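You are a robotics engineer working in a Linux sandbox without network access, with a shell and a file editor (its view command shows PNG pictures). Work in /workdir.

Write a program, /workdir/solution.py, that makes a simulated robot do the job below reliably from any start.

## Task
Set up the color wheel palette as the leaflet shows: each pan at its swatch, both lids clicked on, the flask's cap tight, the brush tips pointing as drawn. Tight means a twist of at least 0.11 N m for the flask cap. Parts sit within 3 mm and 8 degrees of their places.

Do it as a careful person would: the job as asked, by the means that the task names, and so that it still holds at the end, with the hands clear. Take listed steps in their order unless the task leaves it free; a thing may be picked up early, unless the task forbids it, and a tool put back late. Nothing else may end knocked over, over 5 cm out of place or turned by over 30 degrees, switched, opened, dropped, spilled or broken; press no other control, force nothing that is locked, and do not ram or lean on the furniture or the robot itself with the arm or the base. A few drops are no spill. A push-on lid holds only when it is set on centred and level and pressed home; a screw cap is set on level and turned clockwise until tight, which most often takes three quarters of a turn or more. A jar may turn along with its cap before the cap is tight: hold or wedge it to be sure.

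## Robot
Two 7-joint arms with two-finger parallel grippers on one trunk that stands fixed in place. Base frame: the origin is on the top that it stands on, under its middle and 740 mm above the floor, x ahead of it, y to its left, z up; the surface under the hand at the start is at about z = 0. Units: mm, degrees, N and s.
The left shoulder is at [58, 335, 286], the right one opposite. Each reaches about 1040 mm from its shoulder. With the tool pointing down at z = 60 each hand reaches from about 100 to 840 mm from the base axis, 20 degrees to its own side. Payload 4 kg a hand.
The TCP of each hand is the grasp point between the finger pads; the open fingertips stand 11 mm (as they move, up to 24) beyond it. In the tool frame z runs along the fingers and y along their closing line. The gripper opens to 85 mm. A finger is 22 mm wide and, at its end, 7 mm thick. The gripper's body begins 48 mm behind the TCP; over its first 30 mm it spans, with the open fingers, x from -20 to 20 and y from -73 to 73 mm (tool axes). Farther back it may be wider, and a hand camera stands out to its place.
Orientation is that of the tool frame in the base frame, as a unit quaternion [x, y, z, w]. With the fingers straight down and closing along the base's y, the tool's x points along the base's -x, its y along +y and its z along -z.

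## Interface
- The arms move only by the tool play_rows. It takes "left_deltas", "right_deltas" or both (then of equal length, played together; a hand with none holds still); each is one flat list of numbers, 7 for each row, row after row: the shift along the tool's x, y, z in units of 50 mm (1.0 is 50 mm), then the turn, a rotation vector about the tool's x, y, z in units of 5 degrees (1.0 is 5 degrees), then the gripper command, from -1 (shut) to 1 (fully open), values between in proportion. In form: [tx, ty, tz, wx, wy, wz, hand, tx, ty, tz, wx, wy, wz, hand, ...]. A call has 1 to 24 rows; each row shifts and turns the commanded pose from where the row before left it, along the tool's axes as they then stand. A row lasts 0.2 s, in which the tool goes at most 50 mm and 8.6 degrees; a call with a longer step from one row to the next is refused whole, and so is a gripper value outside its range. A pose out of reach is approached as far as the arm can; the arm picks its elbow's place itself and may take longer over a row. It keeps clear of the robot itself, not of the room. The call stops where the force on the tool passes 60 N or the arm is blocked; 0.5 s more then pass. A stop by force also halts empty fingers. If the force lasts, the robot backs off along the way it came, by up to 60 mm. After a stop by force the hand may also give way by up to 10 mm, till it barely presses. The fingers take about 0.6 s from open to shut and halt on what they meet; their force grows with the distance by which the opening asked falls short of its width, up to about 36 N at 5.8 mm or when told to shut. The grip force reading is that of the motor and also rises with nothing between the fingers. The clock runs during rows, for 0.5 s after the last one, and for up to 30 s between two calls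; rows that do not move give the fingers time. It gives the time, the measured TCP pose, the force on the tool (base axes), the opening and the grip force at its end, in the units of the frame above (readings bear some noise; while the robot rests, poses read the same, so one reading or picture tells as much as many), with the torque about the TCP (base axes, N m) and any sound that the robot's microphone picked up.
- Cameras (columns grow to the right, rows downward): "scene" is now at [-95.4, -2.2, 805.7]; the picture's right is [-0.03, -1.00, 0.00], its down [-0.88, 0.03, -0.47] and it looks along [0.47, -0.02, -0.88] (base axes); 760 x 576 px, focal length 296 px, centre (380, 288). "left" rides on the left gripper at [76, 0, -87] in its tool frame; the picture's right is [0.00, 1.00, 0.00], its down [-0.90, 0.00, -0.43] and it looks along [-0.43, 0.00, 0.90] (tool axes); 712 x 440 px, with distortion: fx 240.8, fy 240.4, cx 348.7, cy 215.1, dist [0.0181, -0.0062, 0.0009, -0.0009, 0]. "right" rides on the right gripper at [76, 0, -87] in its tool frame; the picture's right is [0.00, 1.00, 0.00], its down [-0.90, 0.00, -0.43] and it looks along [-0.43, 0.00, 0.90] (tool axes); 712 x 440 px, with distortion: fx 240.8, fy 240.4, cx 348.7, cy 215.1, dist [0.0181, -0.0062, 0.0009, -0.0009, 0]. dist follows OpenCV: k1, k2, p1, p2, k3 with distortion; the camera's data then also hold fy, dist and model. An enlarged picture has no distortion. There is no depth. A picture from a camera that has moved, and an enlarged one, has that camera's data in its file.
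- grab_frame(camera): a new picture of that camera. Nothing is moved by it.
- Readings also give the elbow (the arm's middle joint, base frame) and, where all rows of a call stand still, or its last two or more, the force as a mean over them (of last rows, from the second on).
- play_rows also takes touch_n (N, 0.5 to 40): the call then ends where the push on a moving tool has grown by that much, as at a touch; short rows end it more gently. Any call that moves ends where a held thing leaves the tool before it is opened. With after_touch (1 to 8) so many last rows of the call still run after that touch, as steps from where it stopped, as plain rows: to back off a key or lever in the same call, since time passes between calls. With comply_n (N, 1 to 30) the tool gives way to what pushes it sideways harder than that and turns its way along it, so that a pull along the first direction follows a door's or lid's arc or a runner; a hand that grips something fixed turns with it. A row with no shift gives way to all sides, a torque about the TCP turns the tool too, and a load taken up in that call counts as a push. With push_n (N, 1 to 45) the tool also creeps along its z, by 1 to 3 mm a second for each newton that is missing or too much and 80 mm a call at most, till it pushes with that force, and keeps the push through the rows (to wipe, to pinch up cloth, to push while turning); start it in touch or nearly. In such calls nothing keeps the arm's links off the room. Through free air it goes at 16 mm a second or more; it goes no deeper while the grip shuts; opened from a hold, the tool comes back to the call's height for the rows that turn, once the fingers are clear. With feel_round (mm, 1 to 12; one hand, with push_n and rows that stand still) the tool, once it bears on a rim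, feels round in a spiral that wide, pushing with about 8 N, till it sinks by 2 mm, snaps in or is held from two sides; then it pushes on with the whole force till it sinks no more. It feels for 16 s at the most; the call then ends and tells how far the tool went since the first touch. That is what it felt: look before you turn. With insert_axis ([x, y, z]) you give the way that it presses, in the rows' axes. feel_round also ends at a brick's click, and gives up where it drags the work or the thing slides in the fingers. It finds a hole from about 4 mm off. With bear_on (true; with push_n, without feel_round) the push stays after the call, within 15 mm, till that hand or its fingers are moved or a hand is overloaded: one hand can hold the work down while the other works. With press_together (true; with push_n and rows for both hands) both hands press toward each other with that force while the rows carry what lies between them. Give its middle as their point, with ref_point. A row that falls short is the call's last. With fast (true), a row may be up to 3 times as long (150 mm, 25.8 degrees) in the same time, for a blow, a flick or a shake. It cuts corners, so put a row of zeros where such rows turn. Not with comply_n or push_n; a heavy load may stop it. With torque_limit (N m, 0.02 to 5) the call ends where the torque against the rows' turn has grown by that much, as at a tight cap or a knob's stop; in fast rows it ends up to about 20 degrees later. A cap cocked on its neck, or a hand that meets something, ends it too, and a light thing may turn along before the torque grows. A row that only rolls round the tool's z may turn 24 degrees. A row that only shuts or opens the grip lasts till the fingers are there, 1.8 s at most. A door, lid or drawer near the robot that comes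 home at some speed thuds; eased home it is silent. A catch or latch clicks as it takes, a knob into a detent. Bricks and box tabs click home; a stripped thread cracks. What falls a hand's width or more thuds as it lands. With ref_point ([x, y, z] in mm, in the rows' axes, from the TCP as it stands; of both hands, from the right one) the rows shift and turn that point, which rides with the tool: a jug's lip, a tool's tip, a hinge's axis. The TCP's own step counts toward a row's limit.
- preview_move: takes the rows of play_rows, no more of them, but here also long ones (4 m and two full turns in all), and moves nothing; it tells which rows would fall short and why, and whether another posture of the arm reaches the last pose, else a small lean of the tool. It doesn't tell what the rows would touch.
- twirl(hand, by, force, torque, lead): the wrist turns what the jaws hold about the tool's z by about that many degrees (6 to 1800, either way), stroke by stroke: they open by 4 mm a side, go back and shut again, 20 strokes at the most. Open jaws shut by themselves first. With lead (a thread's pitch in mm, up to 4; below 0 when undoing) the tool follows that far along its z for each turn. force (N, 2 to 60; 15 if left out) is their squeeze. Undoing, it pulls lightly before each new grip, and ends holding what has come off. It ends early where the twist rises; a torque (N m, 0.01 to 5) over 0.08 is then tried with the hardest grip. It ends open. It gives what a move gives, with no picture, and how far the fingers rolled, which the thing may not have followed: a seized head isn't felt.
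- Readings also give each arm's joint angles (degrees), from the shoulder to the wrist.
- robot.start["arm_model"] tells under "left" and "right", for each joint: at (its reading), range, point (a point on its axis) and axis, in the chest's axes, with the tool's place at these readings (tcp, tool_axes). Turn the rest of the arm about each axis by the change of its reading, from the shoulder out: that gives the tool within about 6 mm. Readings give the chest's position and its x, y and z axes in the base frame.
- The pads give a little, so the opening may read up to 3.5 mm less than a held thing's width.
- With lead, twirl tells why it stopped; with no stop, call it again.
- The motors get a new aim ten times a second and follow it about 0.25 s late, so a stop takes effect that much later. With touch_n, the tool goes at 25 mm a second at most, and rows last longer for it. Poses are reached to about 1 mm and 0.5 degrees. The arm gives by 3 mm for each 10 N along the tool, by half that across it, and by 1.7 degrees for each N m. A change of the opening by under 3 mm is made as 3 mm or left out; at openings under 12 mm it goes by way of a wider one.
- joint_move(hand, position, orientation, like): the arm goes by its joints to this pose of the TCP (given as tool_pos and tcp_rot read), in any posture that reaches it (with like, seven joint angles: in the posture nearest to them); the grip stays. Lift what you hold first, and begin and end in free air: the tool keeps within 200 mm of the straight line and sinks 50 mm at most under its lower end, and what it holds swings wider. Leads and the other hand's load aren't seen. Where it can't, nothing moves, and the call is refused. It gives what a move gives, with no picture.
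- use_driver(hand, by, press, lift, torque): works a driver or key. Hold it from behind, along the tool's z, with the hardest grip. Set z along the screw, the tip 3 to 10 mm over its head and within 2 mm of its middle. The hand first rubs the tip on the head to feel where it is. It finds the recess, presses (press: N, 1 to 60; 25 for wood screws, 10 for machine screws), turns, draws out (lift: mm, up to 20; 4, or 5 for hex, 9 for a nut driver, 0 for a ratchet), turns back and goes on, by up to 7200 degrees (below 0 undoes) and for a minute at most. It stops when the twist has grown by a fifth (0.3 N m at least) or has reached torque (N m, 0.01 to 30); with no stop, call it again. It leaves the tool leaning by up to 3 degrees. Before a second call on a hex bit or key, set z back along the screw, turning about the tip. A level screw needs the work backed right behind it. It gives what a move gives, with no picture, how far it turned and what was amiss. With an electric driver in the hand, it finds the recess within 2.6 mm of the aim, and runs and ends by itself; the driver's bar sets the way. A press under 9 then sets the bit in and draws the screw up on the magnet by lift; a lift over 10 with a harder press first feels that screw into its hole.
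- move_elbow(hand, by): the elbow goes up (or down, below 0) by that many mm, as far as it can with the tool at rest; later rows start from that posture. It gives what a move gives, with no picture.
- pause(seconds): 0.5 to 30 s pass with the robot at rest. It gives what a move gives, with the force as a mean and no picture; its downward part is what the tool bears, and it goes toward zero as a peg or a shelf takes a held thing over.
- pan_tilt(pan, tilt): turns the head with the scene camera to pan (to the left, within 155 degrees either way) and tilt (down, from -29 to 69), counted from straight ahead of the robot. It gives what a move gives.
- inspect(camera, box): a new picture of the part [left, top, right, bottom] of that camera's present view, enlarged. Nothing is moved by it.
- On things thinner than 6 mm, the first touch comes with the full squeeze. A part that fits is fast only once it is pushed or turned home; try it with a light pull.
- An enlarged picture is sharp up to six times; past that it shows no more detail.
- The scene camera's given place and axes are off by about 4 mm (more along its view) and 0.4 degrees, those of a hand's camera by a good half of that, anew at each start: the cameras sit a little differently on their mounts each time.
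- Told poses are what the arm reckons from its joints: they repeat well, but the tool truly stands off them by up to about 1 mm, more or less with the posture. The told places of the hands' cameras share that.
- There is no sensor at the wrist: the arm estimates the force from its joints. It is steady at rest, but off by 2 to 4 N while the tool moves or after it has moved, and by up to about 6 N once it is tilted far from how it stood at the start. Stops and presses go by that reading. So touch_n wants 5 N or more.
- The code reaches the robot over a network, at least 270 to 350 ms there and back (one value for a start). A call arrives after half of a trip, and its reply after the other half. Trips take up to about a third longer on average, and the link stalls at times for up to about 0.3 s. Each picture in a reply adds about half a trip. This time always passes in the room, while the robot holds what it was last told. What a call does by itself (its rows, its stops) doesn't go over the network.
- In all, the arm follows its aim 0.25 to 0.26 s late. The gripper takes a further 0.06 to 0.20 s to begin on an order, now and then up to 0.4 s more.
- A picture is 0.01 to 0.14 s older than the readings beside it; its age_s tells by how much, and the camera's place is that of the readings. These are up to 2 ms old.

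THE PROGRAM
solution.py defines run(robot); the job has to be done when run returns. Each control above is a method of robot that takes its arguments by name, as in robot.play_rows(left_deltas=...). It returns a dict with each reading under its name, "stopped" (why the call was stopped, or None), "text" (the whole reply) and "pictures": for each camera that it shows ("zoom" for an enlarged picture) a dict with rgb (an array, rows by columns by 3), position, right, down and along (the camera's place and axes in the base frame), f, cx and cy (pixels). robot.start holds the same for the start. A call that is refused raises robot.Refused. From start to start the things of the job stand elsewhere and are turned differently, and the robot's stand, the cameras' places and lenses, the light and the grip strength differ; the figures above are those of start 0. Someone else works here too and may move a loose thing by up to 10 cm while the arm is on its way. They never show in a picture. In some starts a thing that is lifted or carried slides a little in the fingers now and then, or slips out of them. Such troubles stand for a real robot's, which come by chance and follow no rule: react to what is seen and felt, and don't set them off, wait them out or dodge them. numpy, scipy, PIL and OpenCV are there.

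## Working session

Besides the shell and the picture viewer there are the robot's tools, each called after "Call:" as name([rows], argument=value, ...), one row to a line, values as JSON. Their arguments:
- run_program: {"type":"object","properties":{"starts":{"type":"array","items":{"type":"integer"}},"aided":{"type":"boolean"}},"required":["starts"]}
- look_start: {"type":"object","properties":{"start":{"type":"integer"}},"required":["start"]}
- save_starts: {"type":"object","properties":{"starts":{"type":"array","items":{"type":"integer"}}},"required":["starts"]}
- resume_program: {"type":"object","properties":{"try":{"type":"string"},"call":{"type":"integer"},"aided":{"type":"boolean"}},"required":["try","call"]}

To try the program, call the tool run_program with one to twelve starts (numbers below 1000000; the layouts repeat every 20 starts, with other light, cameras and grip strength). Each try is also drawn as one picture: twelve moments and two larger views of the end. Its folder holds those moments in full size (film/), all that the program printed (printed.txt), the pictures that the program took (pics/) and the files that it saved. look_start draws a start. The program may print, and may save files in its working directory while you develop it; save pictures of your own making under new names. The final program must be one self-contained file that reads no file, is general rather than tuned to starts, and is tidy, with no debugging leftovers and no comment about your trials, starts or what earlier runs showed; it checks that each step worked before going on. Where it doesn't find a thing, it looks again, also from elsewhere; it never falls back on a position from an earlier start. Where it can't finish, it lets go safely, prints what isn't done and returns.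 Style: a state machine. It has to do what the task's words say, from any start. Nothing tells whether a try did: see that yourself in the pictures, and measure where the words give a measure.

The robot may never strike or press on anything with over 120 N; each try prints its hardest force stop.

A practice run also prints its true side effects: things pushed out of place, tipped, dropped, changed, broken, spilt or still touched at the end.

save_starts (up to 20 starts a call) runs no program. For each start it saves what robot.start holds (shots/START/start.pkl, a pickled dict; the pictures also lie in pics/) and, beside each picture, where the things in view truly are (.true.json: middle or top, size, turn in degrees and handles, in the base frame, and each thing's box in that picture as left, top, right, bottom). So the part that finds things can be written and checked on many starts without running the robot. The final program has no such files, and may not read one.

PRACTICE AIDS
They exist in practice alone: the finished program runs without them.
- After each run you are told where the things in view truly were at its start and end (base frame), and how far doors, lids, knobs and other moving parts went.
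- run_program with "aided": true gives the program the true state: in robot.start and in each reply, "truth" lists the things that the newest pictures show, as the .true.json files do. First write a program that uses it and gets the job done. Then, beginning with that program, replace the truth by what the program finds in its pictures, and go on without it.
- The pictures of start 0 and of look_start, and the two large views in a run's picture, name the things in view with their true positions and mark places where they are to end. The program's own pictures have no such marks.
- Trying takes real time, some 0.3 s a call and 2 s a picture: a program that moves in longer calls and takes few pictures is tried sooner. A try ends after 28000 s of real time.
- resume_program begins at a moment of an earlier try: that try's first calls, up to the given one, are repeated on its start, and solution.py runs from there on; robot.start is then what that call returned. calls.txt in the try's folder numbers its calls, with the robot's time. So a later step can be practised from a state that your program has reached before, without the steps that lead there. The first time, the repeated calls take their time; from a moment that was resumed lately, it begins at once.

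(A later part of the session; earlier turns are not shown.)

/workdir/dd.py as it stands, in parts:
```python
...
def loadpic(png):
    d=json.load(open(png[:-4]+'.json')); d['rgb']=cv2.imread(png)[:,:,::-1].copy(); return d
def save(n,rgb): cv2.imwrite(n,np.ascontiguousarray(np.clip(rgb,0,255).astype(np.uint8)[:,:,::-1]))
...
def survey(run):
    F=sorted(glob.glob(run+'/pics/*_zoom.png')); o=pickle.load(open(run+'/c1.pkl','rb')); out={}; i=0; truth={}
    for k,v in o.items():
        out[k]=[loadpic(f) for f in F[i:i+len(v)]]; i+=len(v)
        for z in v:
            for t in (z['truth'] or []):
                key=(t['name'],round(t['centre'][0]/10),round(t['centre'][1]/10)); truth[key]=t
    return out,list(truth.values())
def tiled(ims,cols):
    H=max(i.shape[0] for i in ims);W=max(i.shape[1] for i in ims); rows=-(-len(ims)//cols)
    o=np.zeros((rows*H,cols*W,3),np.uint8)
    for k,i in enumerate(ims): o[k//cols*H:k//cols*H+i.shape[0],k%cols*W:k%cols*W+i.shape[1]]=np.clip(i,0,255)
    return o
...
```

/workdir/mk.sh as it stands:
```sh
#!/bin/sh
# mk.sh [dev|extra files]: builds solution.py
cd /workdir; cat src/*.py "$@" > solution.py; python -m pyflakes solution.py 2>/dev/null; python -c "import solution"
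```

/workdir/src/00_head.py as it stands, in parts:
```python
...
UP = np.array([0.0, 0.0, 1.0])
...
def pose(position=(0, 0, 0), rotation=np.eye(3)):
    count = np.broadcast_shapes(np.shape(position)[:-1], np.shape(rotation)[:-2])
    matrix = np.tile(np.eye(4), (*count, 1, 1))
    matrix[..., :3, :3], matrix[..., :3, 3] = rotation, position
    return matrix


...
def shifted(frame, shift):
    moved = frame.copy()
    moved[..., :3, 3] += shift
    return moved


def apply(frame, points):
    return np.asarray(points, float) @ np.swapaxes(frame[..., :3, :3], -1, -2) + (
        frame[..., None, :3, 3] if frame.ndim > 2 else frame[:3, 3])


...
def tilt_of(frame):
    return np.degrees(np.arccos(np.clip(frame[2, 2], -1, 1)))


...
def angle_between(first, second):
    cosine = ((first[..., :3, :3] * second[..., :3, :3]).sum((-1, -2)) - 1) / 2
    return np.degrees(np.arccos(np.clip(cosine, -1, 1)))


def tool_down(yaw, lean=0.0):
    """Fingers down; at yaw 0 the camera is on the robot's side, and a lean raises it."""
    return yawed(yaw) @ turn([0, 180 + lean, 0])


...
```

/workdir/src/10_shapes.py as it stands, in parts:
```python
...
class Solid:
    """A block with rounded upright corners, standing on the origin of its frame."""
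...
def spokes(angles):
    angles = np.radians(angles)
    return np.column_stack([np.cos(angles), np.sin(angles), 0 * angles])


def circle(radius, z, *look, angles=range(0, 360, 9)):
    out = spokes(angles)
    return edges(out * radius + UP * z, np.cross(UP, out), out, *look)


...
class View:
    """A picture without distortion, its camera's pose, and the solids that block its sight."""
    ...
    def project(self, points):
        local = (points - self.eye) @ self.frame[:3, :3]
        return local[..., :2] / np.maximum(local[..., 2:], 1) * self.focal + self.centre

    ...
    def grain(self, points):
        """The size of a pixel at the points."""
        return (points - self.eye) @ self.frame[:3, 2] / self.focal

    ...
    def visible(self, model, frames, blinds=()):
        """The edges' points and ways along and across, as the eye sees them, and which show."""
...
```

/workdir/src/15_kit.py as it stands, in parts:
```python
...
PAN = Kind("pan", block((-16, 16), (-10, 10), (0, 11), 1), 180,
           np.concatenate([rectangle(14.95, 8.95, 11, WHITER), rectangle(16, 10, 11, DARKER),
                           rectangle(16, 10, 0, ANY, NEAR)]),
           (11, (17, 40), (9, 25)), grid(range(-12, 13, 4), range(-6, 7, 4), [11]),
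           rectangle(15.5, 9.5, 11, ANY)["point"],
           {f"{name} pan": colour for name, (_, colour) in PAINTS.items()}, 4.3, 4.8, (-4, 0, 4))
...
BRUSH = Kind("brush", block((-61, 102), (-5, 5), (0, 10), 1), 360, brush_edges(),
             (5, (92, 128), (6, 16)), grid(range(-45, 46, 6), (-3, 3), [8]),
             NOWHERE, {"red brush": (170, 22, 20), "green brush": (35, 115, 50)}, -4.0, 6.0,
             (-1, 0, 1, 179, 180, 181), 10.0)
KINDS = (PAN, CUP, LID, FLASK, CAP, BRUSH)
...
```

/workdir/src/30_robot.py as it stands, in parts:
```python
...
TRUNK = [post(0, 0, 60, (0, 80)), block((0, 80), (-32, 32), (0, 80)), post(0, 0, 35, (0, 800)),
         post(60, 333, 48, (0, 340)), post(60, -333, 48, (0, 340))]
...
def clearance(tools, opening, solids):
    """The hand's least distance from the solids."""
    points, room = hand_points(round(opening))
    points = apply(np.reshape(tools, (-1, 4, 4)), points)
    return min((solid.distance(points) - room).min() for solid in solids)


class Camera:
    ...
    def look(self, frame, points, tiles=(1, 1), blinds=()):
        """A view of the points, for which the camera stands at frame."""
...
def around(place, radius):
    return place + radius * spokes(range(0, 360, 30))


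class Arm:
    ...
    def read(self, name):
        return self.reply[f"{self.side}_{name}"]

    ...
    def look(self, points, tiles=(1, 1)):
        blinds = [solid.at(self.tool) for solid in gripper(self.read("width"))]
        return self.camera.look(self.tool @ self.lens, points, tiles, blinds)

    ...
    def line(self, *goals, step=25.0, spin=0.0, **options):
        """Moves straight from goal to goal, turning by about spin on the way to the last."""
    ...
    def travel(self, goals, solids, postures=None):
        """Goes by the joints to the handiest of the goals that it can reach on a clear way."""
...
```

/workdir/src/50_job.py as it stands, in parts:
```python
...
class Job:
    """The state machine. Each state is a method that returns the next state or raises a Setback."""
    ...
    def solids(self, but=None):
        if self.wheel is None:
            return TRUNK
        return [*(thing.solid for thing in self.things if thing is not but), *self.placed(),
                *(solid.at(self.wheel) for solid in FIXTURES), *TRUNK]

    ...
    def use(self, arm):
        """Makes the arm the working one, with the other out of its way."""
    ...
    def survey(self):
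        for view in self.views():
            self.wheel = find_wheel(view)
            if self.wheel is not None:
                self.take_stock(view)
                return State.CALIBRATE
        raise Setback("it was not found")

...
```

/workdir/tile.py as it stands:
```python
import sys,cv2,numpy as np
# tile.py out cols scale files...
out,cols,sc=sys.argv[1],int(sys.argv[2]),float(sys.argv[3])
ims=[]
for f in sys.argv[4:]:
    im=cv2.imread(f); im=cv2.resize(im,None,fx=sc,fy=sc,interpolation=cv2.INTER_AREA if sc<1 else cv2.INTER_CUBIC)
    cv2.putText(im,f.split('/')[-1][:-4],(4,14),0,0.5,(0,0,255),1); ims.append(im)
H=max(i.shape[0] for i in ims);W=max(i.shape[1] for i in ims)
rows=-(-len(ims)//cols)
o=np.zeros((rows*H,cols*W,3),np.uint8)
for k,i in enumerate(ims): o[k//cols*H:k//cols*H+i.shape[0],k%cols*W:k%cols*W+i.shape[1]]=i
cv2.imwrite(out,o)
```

```bash
cd /workdir; cat > rp.py <<'E'
"""dev: replay of recorded views"""
from dd import *
import sys
for f in sorted(glob.glob('src/*.py')): exec(open(f).read())
KN={k.name:k for k in KINDS}
_Z={}
def recs(run,what=None,kind=None):
    R=pickle.load(open(run+'/rec.pkl','rb'))
    for r in R: r['run']=run
    return [r for r in R if (what is None or r['what']==what) and (kind is None or r.get('kind')==kind)]
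def allrecs(pre,what=None,kind=None): return [r for run in sorted(glob.glob('runs/'+pre+'*')) if os.path.exists(run+'/rec.pkl') for r in recs(run,what,kind)]
def vw(r):
    run=r['run']
    if run not in _Z: _Z[run]=sorted(glob.glob(run+'/pics/*_zoom.png'),key=lambda f:int(os.path.basename(f).split('_')[0]))
    v=r['view']; return View([loadpic(_Z[run][i]) for i in v['zooms']],v['mount'],[Solid(*b) for b in v['blinds']])
def crop(v,kind,frames,rad=26,size=420,text='',cols=((255,0,255),(0,255,255),(255,255,0))):
    c=apply(frames[0],UP*kind.body.size[2]/2); u=v.project(c); sc=size/(2*rad/v.grain(c))
    im=cv2.warpAffine(v.rgb,np.array([[sc,0,size/2-sc*u[0]],[0,sc,size/2-sc*u[1]]]),(size,size),flags=cv2.INTER_CUBIC)
    for f,col in zip(frames,cols):
        if col is None: continue
        P,_,_,sh=v.visible(kind.model,f)
        for p in (v.project(P[sh])-u)*sc+size/2: cv2.circle(im,tuple(np.round(p*16).astype(int)),20,col,-1,cv2.LINE_AA,4)
    cv2.putText(im,text,(4,16),0,.5,(0,0,0),3); cv2.putText(im,text,(4,16),0,.5,(255,255,255),1)
    return im
def tag(r): return '%s#%d %s'%(r['run'].split('start')[1],r['view']['call'],r.get('step','')[:9])
E
cat > q1.py <<'E'
from rp import *
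R=allrecs('013','held','pan'); print(len(R))
bad=[r for r in R if norm((r['out'][0]-r['guess'])[:3,3])>2.5 or angle_between(r['out'][0],r['guess'])>3]
print(len(bad))
save('v/a.png',tiled([crop(vw(r),PAN,[r['out'][0]],24,480,tag(r)+' %.2f %s'%(r['out'][1],(inv(r['tool'])@r['out'][0]-inv(r['tool'])@r['guess'])[:3,3].round(1))) for r in bad[::len(bad)//12][:12]],4))
E
python q1.py
```

```text
346
102
```

View /workdir/v/a.png

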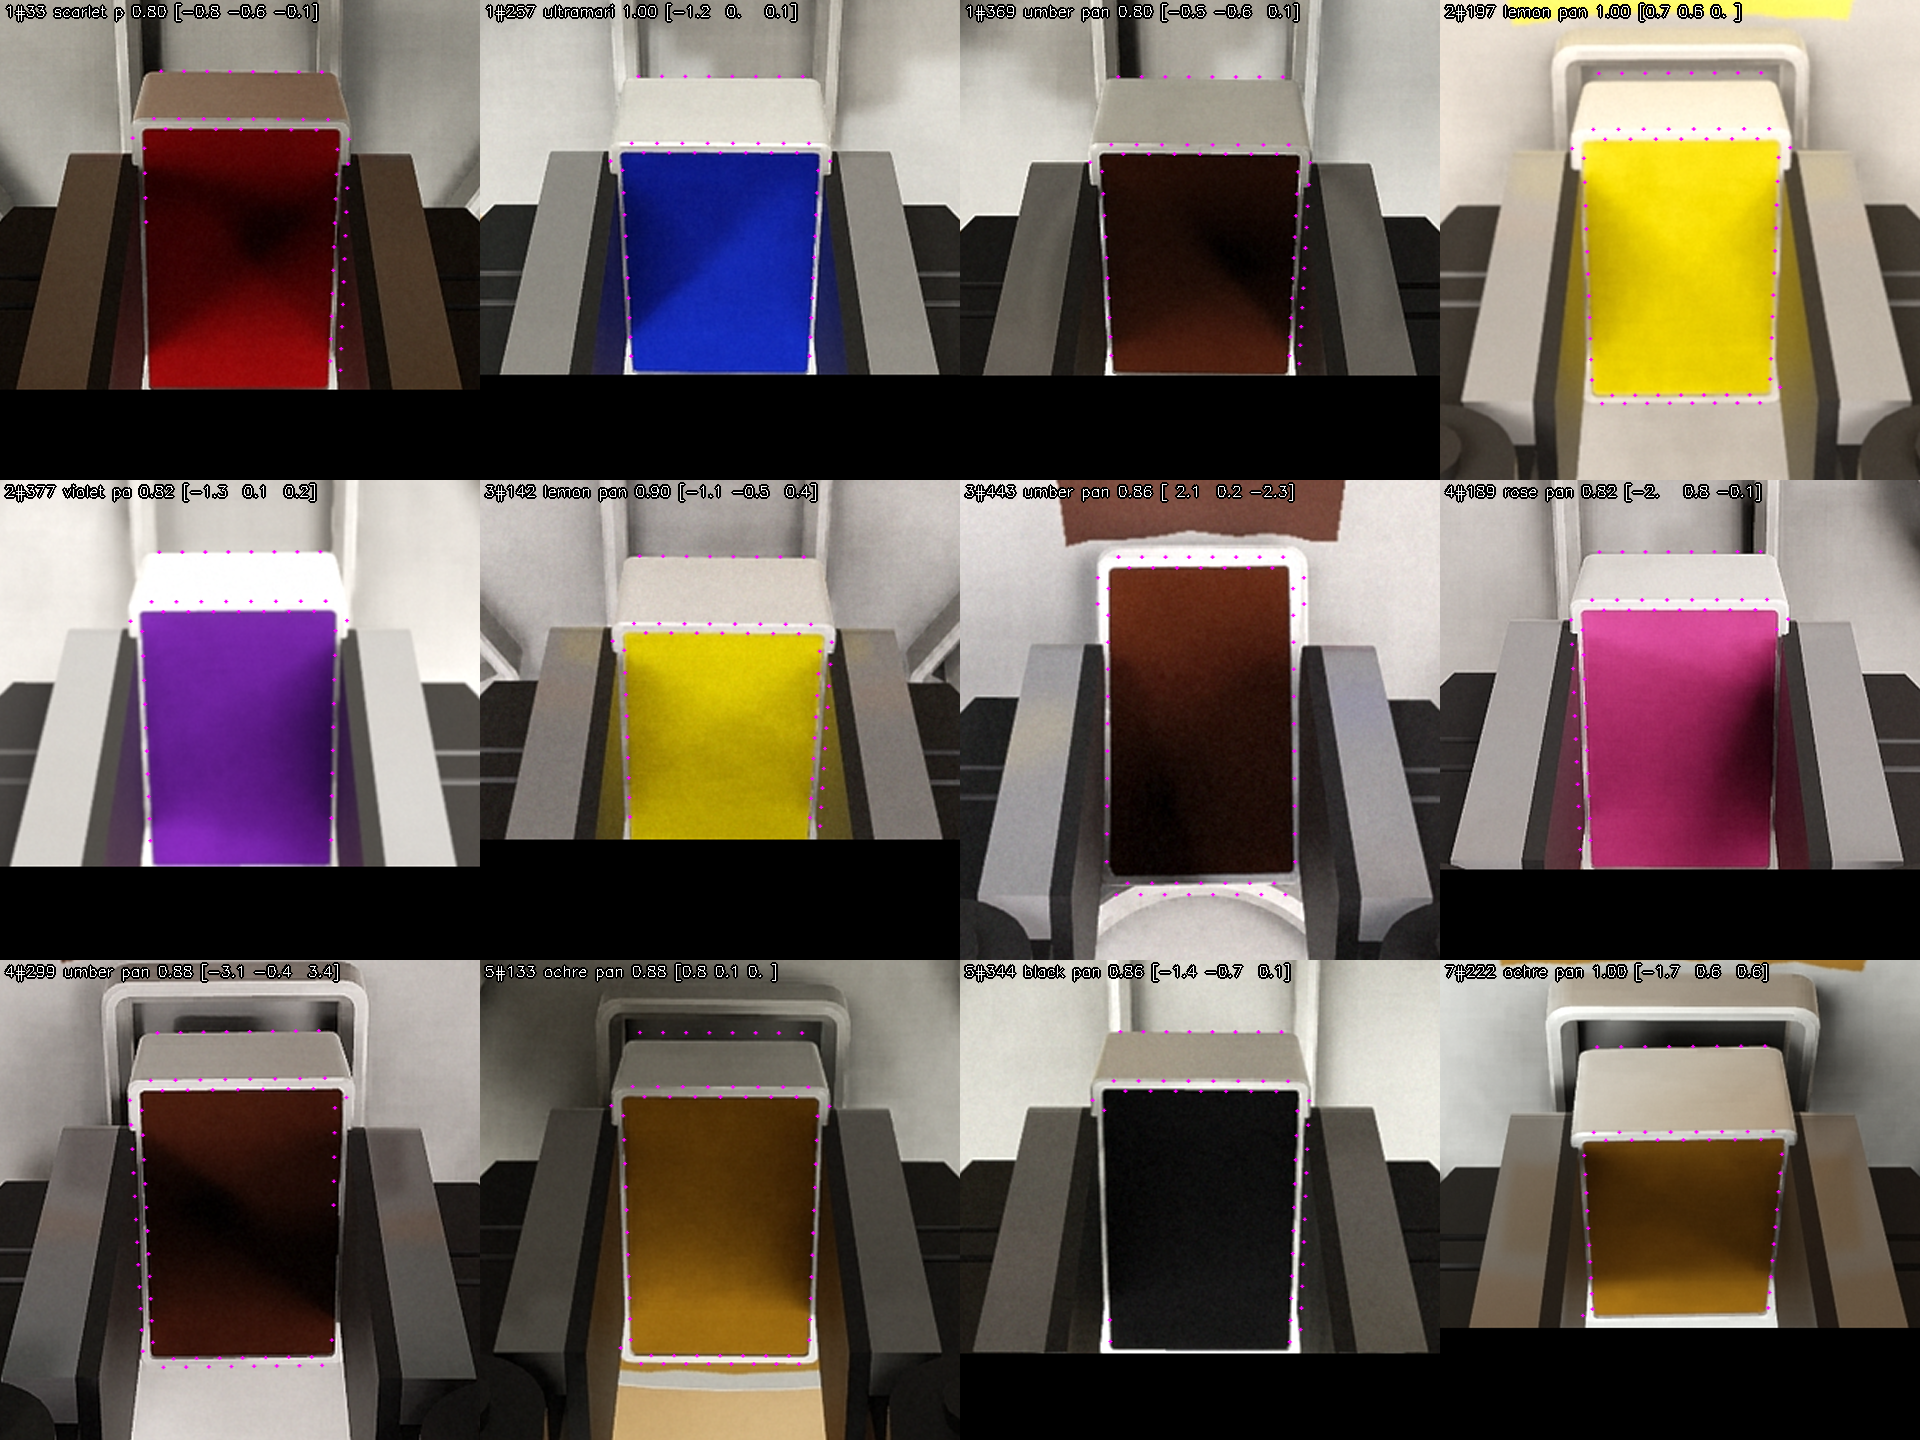

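```bash
cd /workdir; cat > q1.py <<'E'
from rp import *
R=allrecs('013','sits')
seen=set()
for r in allrecs('013'):
    for t in r['view']['truth'] or []:
        k=t['name'] if 'pan' not in t['name'] else 'pan'
        if k not in seen: seen.add(k); print(t)
import collections
for what in ('near','sits'):
  for kn in KN:
    R=[r for r in allrecs('013',what,kn) if r['out'][1]>.8 and tilt_of(r['out'][0])<1]
    z=np.array([r['out'][0][2,3] if what=='near' else (inv(r['seat'])@r['out'][0])[2,3] for r in R]); print(what,kn,np.sort(z).round(1)[::max(1,len(z)//25)])
E
python q1.py
```

```text
{'name': 'lemon whole pan', 'centre': [252.0, 347.0, 12.0], 'size': [32.0, 20.0, 11.0], 'yaw': 4.0, 'tilt': 0, 'foot_top_z': [6.0, 17.0]}
{'name': 'dipper cup', 'centre': [299.0, -292.0, 12.0], 'size': [36.0, 36.0, 24.0], 'yaw': 69.0, 'tilt': 0, 'foot_top_z': [0.0, 24.0]}
{'name': 'square water flask', 'centre': [333.0, -120.0, 33.0], 'size': [38.0, 38.0, 53.0], 'yaw': -87.0, 'tilt': 0, 'foot_top_z': [6.0, 59.0]}
{'name': 'red travel brush', 'centre': [395.0, -153.0, 23.0], 'size': [10.0, 10.0, 157.0], 'yaw': -160.0, 'tilt': 90, 'foot_top_z': [18.0, 28.0]}
{'name': 'green travel brush', 'centre': [485.0, -356.0, 23.0], 'size': [10.0, 10.0, 163.0], 'yaw': -95.0, 'tilt': 90, 'foot_top_z': [18.0, 28.0]}
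near pan [ 0.8  6.1  6.4  6.5  6.5  6.6  6.6  6.6  6.7  6.7  6.8  6.8  6.8  6.8  6.8  6.9  6.9  6.9  7.   7.   7.1  7.1  7.1  7.2  7.2  7.3  7.4  7.4 23.4]
near cup [0.5 0.7 0.8 0.8 0.9 1.  1.  1.  1.1 7. ]
near lid [-0.2  0.1  0.2  0.9  5.   5.6  5.7  6.2  6.2  6.4  6.4  6.5  6.6  6.9]
near flask [6.2 6.2 6.3 6.4 6.5 6.6]
near cap [6.1 6.6 6.7]
near brush [11.9 12.8 13.2 13.5 13.5 13.8 17.6 17.7 17.8 18.  18.2 28.1 30.  30.  30.3]
sits pan [0.3 0.4 0.5 0.6 0.6 0.7 0.7 0.7 0.7 0.8 0.8 0.8 0.8 0.9 0.9 0.9 0.9 0.9 1.  1.  1.  1.  1.  1.  1.  1.1 1.1 1.2 1.2 1.2 1.3 1.3]
sits cup [1.  1.  1.  1.  1.  1.1 1.1 1.1 1.2 1.2 1.2]
sits lid [-3.4 -3.2 -3.2 -3.2 -3.2 -3.1 -3.  -2.9 -2.9 -2.8 -1.7 -1.6]
sits flask [0.6 0.6 0.6 0.7 0.8 1. ]
sits cap [-7.5 -7.2 -7.1 -7.1 -7.  -6.9]
sits brush [-0.7 -0.4 -0.4 -0.3 -0.3 -0.2 -0.2 -0.1 -0.1 -0.1 -0.  -0.   0. ]
```

```bash
cd /workdir; cat > q1.py <<'E'
from rp import *
import json
for r in ('002_start0','003_start5'):
  for f in sorted(glob.glob(f'runs/{r}/pics/*_zoom.json')):
    d=json.load(open(f)); print(f[5:],round(d['f']),np.round(d['position']),round(d['cx']),round(d['cy']))
E
python q1.py | head -40; python tile.py v/a.png 4 0.5 runs/002_start0/pics/*_zoom.png
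```

```text
002_start0/pics/004_zoom.json 1501 [-95.  -2. 806.] 405 802
002_start0/pics/005_zoom.json 2814 [-95.  -2. 806.] 760 1504
002_start0/pics/006_zoom.json 2814 [-95.  -2. 806.] 48 1504
002_start0/pics/007_zoom.json 2814 [-95.  -2. 806.] 760 982
002_start0/pics/008_zoom.json 2814 [-95.  -2. 806.] 48 982
002_start0/pics/009_zoom.json 1732 [-95.  -2. 806.] 380 311
002_start0/pics/010_zoom.json 1365 [-95.  -2. 806.] -35 267
002_start0/pics/011_zoom.json 1625 [-95.  -2. 806.] 929 263
002_start0/pics/014_zoom.json 487 [336. -30. 237.] 343 433
002_start0/pics/016_zoom.json 446 [300.   0. 291.] 344 359
```

View /workdir/v/a.png

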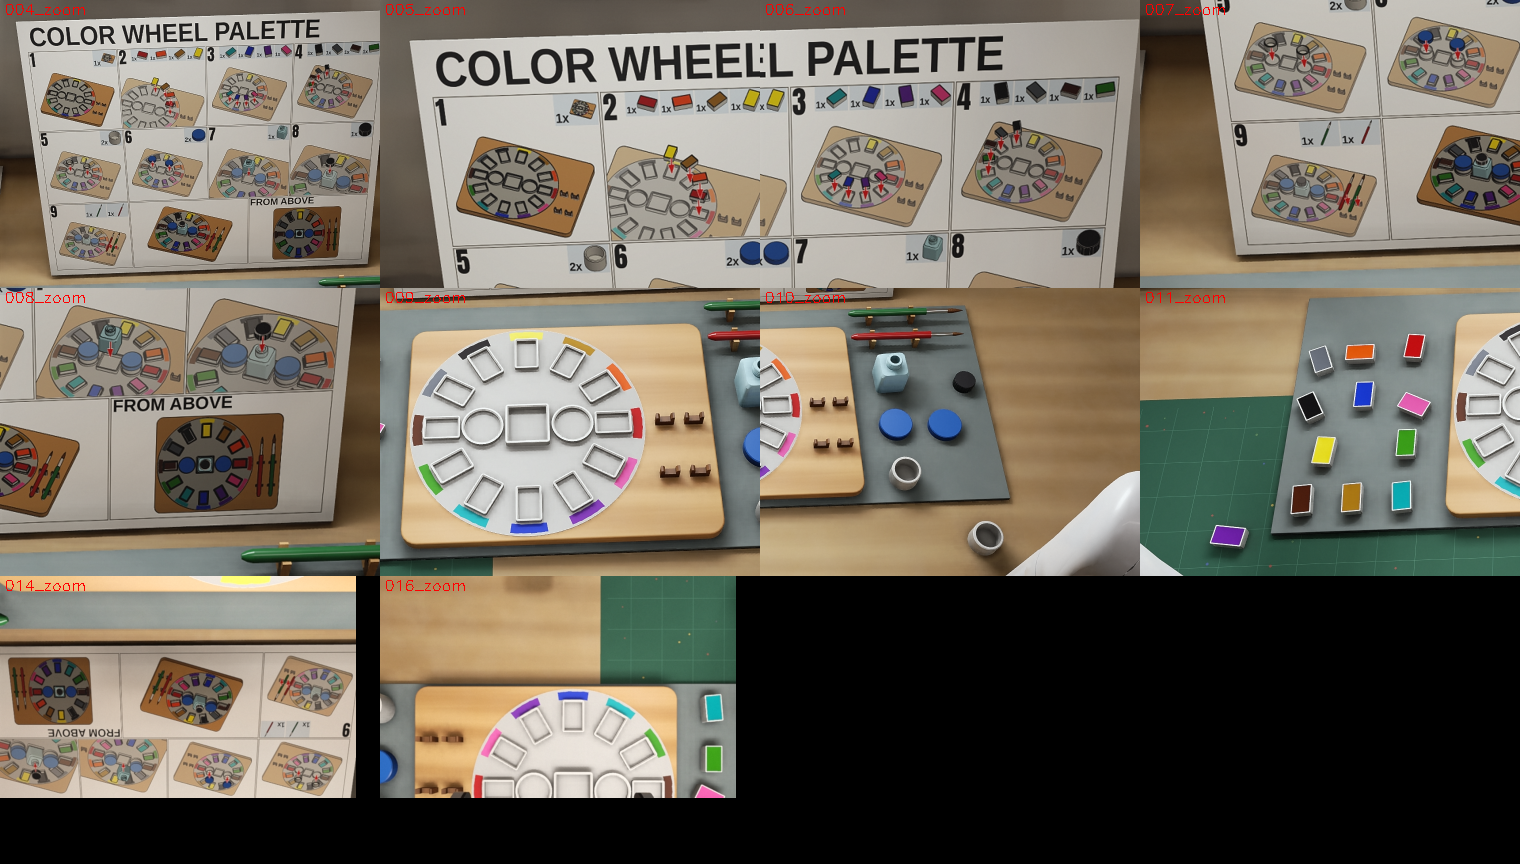

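```bash
cd /workdir; cat > x1.py <<'E'
def run(robot):
    j=Job(robot); j.survey(); a=j.arms[1]; j.use(a)
    p=apply(j.wheel,[200,-172,14])
    T=pose(rotation=tool_down(0,30)); Lz=T@a.lens
    T=shifted(T,p-Lz[:3,3]-Lz[:3,2]*175); print(T[:3,3],p)
    a.travel(shifted(T,[-20,0,80]),TRUNK); a.line(T,touch_n=8,step=5)
    a.look(around(p,70)); a.look(around(p,45)); a.look(around(p+[0,-20,0],30))
E
./mk.sh x1.py
```

```text
(no output)
```

Call:
run_program(starts=[0], aided=true)

```text
start 0: the program crashed; ended at 24 s after 11 calls; force stops 0; side effects: none; picture: runs/014_start0/film.png
truly, at the start (base frame, mm): lemon whole pan middle [296.0, 283.0, 12.0], turned 175.0 degrees; ochre whole pan middle [240.0, 247.0, 12.0], turned 3.0 degrees; orange whole pan middle [420.0, 257.0, 12.0], turned 91.0 degrees; scarlet whole pan middle [426.0, 195.0, 12.0], turned -6.0 degrees; rose whole pan middle [349.0, 190.0, 12.0], turned -116.0 degrees; violet whole pan middle [204.0, 371.0, 6.0], turned -98.0 degrees; ultramarine whole pan middle [364.0, 247.0, 12.0], turned 0.0 degrees; turquoise whole pan middle [240.0, 195.0, 12.0], turned 5.0 degrees; sap green whole pan middle [302.0, 195.0, 12.0], turned 0.0 degrees; umber whole pan middle [240.0, 299.0, 12.0], turned 4.0 degrees; gray whole pan middle [412.0, 301.0, 12.0], turned -159.0 degrees; black whole pan middle [351.0, 305.0, 12.0], turned -153.0 degrees; dipper cup middle [240.0, -220.0, 18.0], turned -90.0 degrees; dipper cup middle [155.0, -306.0, 12.0], turned 20.0 degrees; square water flask middle [383.0, -220.0, 33.0], turned -87.0 degrees; red travel brush middle [445.0, -253.0, 23.0], turned -160.0 degrees
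truly, at the end (base frame, mm): lemon whole pan middle [296.0, 283.0, 12.0], turned 175.0 degrees; ochre whole pan middle [240.0, 247.0, 12.0], turned 3.0 degrees; orange whole pan middle [420.0, 257.0, 12.0], turned 91.0 degrees; scarlet whole pan middle [426.0, 195.0, 12.0], turned -6.0 degrees; rose whole pan middle [349.0, 190.0, 12.0], turned -116.0 degrees; violet whole pan middle [204.0, 371.0, 6.0], turned -98.0 degrees; ultramarine whole pan middle [364.0, 247.0, 12.0], turned 0.0 degrees; turquoise whole pan middle [240.0, 195.0, 12.0], turned 5.0 degrees; sap green whole pan middle [302.0, 195.0, 12.0], turned 0.0 degrees; umber whole pan middle [240.0, 299.0, 12.0], turned 4.0 degrees; gray whole pan middle [412.0, 301.0, 12.0], turned -159.0 degrees; black whole pan middle [351.0, 305.0, 12.0], turned -153.0 degrees; dipper cup middle [240.0, -220.0, 18.0], turned -90.0 degrees; dipper cup middle [155.0, -306.0, 12.0], turned 20.0 degrees; square water flask middle [383.0, -220.0, 33.0], turned -87.0 degrees; red travel brush middle [445.0, -253.0, 23.0], turned -160.0 degrees
[ 575.68729312 -144.71830457   96.37134332] [ 539.60940853 -144.33378273   34.7488091 ]
Traceback (most recent call last):
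  File "solution.py", line 1466, in run
    a.travel(shifted(T,[-20,0,80]),TRUNK); a.line(T,touch_n=8,step=5)
    ~~~~~~~~^^^^^^^^^^^^^^^^^^^^^^^^^^^^^
  File "solution.py", line 916, in travel
    if clearance(way[1:], WIDE_OPEN, solids) > 5 and self.swing(way[-1], posture):
                                                     ~~~~~~~~~~^^^^^^^^^^^^^^^^^^
  File "solution.py", line 928, in swing
    raise Setback(self.reply["stopped"])
<run_path>.Setback: stopped (right hand): the arm was blocked (hand on something outside); the commanded pose is now the measured one
```

```bash
cd /workdir; cat > x1.py <<'E'
def run(robot):
    j=Job(robot); j.survey(); a=j.arms[1]; j.use(a)
    p=apply(j.wheel,[200,-172,14])
    T=pose(rotation=tool_down(0,-15)); Lz=T@a.lens
    T=shifted(T,p-Lz[:3,3]-Lz[:3,2]*185); c=clearance(T,85,j.solids()); print(T[:3,3],p,c)
    if c<10: return
    a.travel(shifted(T,[-20,0,70]),j.solids()); a.line(T,touch_n=8,step=5)
    a.look(around(p,70)); a.look(around(p,45)); a.look(around(p+[0,-20,0],30))
E
./mk.sh x1.py
```

```text
(no output)
```

Call:
run_program(starts=[0], aided=true)

```text
start 0: the program ran to its end; ended at 29 s after 15 calls; force stops 0; side effects: none; picture: runs/015_start0/film.png
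truly, at the start (base frame, mm): lemon whole pan middle [296.0, 283.0, 12.0], turned 175.0 degrees; ochre whole pan middle [240.0, 247.0, 12.0], turned 3.0 degrees; orange whole pan middle [420.0, 257.0, 12.0], turned 91.0 degrees; scarlet whole pan middle [426.0, 195.0, 12.0], turned -6.0 degrees; rose whole pan middle [349.0, 190.0, 12.0], turned -116.0 degrees; violet whole pan middle [204.0, 371.0, 6.0], turned -98.0 degrees; ultramarine whole pan middle [364.0, 247.0, 12.0], turned 0.0 degrees; turquoise whole pan middle [240.0, 195.0, 12.0], turned 5.0 degrees; sap green whole pan middle [302.0, 195.0, 12.0], turned 0.0 degrees; umber whole pan middle [240.0, 299.0, 12.0], turned 4.0 degrees; gray whole pan middle [412.0, 301.0, 12.0], turned -159.0 degrees; black whole pan middle [351.0, 305.0, 12.0], turned -153.0 degrees; dipper cup middle [240.0, -220.0, 18.0], turned -90.0 degrees; dipper cup middle [155.0, -306.0, 12.0], turned 20.0 degrees; square water flask middle [383.0, -220.0, 33.0], turned -87.0 degrees; red travel brush middle [445.0, -253.0, 23.0], turned -160.0 degrees
truly, at the end (base frame, mm): lemon whole pan middle [296.0, 283.0, 12.0], turned 175.0 degrees; ochre whole pan middle [240.0, 247.0, 12.0], turned 3.0 degrees; orange whole pan middle [420.0, 257.0, 12.0], turned 91.0 degrees; scarlet whole pan middle [426.0, 195.0, 12.0], turned -6.0 degrees; rose whole pan middle [349.0, 190.0, 12.0], turned -116.0 degrees; violet whole pan middle [204.0, 371.0, 6.0], turned -98.0 degrees; ultramarine whole pan middle [364.0, 247.0, 12.0], turned 0.0 degrees; turquoise whole pan middle [240.0, 195.0, 12.0], turned 5.0 degrees; sap green whole pan middle [302.0, 195.0, 12.0], turned 0.0 degrees; umber whole pan middle [240.0, 299.0, 12.0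], turned 4.0 degrees; gray whole pan middle [412.0, 301.0, 12.0], turned -159.0 degrees; black whole pan middle [351.0, 305.0, 12.0], turned -153.0 degrees; dipper cup middle [240.0, -220.0, 18.0], turned -90.0 degrees; dipper cup middle [155.0, -306.0, 12.0], turned 20.0 degrees; square water flask middle [383.0, -220.0, 33.0], turned -87.0 degrees; red travel brush middle [445.0, -253.0, 23.0], turned -160.0 degrees
[ 515.16131712 -144.67394284  111.30434256] [ 539.71287666 -144.28182854   34.61077989] 40.176318300691946
```

```bash
cd /workdir; ls runs/015_start0/pics | tail -6; python tile.py v/a.png 2 1.4 $(ls runs/015_start0/pics/*_zoom.png | tail -3)
```

```text
015_zoom.json
015_zoom.png
016_zoom.json
016_zoom.png
017_zoom.json
017_zoom.png
```

View /workdir/v/a.png

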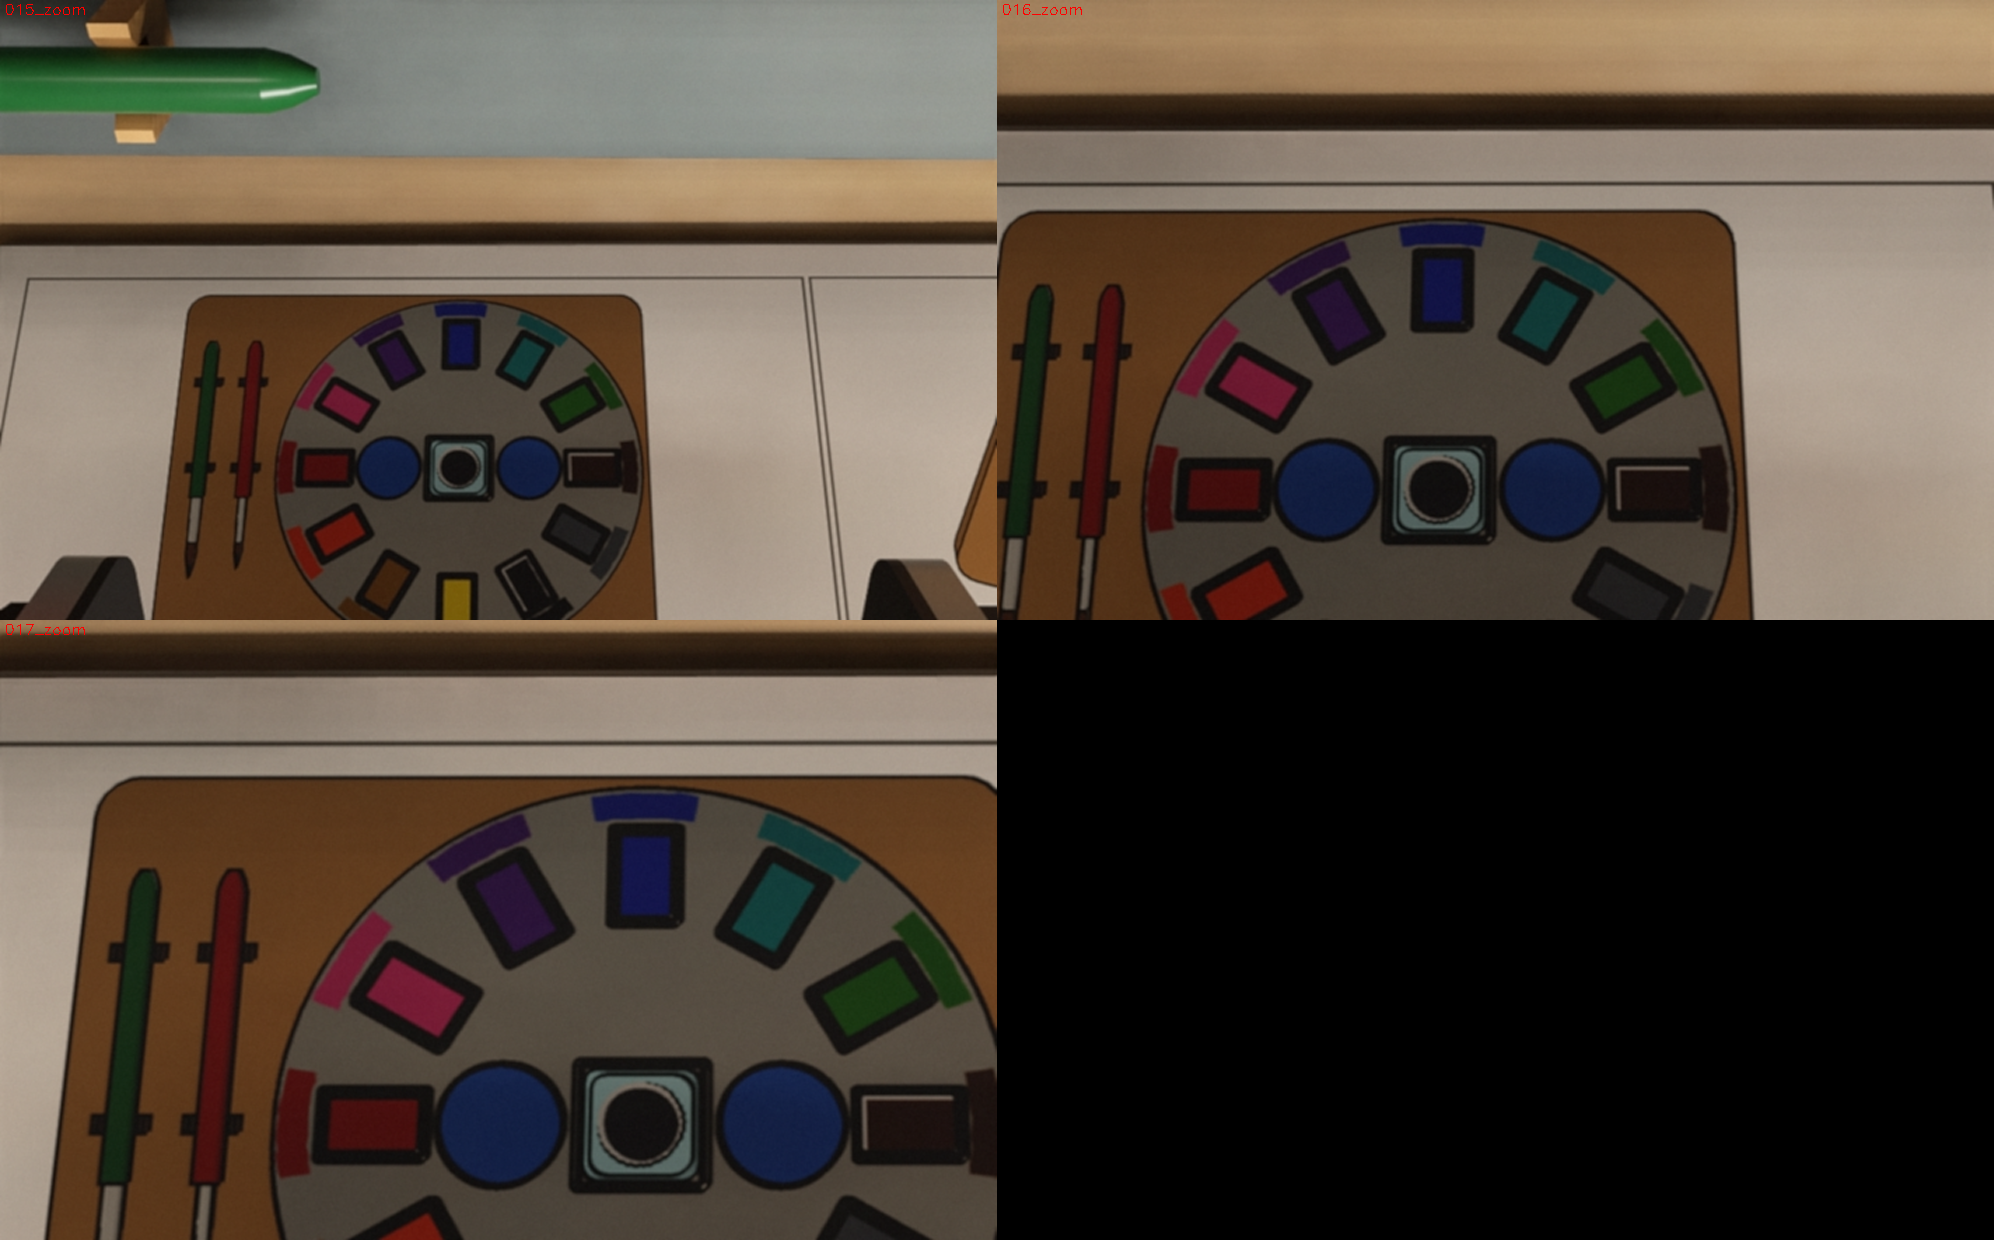

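```bash
cd /workdir; cat > q1.py <<'E'
from rp import *
px=np.array([(646,876),(373,1124),(516,908),(774,907),(416,997),(872,997),(910,1124),(641,1124)],float)
mm=np.vstack([88*spokes([180,-90,-150,150,-120,120,90])[:,:2],[[0,0]]])
H,_=cv2.findHomography(px,mm); f=lambda p: cv2.perspectiveTransform(np.array([p],float),H)[0]
print(abs(f(px)-mm).max()); print(f([(234,869),(207,1184),(228,952),(212,1124),(147,869),(115,1185),(139,952),(120,1124)]))
R=allrecs('013','near','brush')+allrecs('013','held','brush')[::3]
def bc(r):
    v=vw(r); im=v.rgb.copy(); P,_,_,sh=v.visible(BRUSH.model,r['out'][0])
    for u in v.project(P[sh]): cv2.circle(im,tuple(np.round(u*16).astype(int)),20,(255,0,255),-1,cv2.LINE_AA,4)
    cv2.putText(im,tag(r)+' %s %.2f z%.1f'%(r['what'],r['out'][1],r['out'][0][2,3]),(5,20),0,.6,(255,255,255),2); return cv2.resize(im,None,fx=.7,fy=.7,interpolation=cv2.INTER_AREA)
save('v/a.png',tiled([bc(r) for r in R[:8]+R[-8:]],4))
E
python q1.py
```

```text
0.19358050284773753
[[ -90.79 -141.66]
 [  20.26 -140.82]
 [ -60.31 -141.05]
 [   0.04 -141.02]
 [ -90.86 -171.73]
 [  20.61 -170.86]
 [ -60.36 -171.35]
 [   0.05 -171.41]]
```

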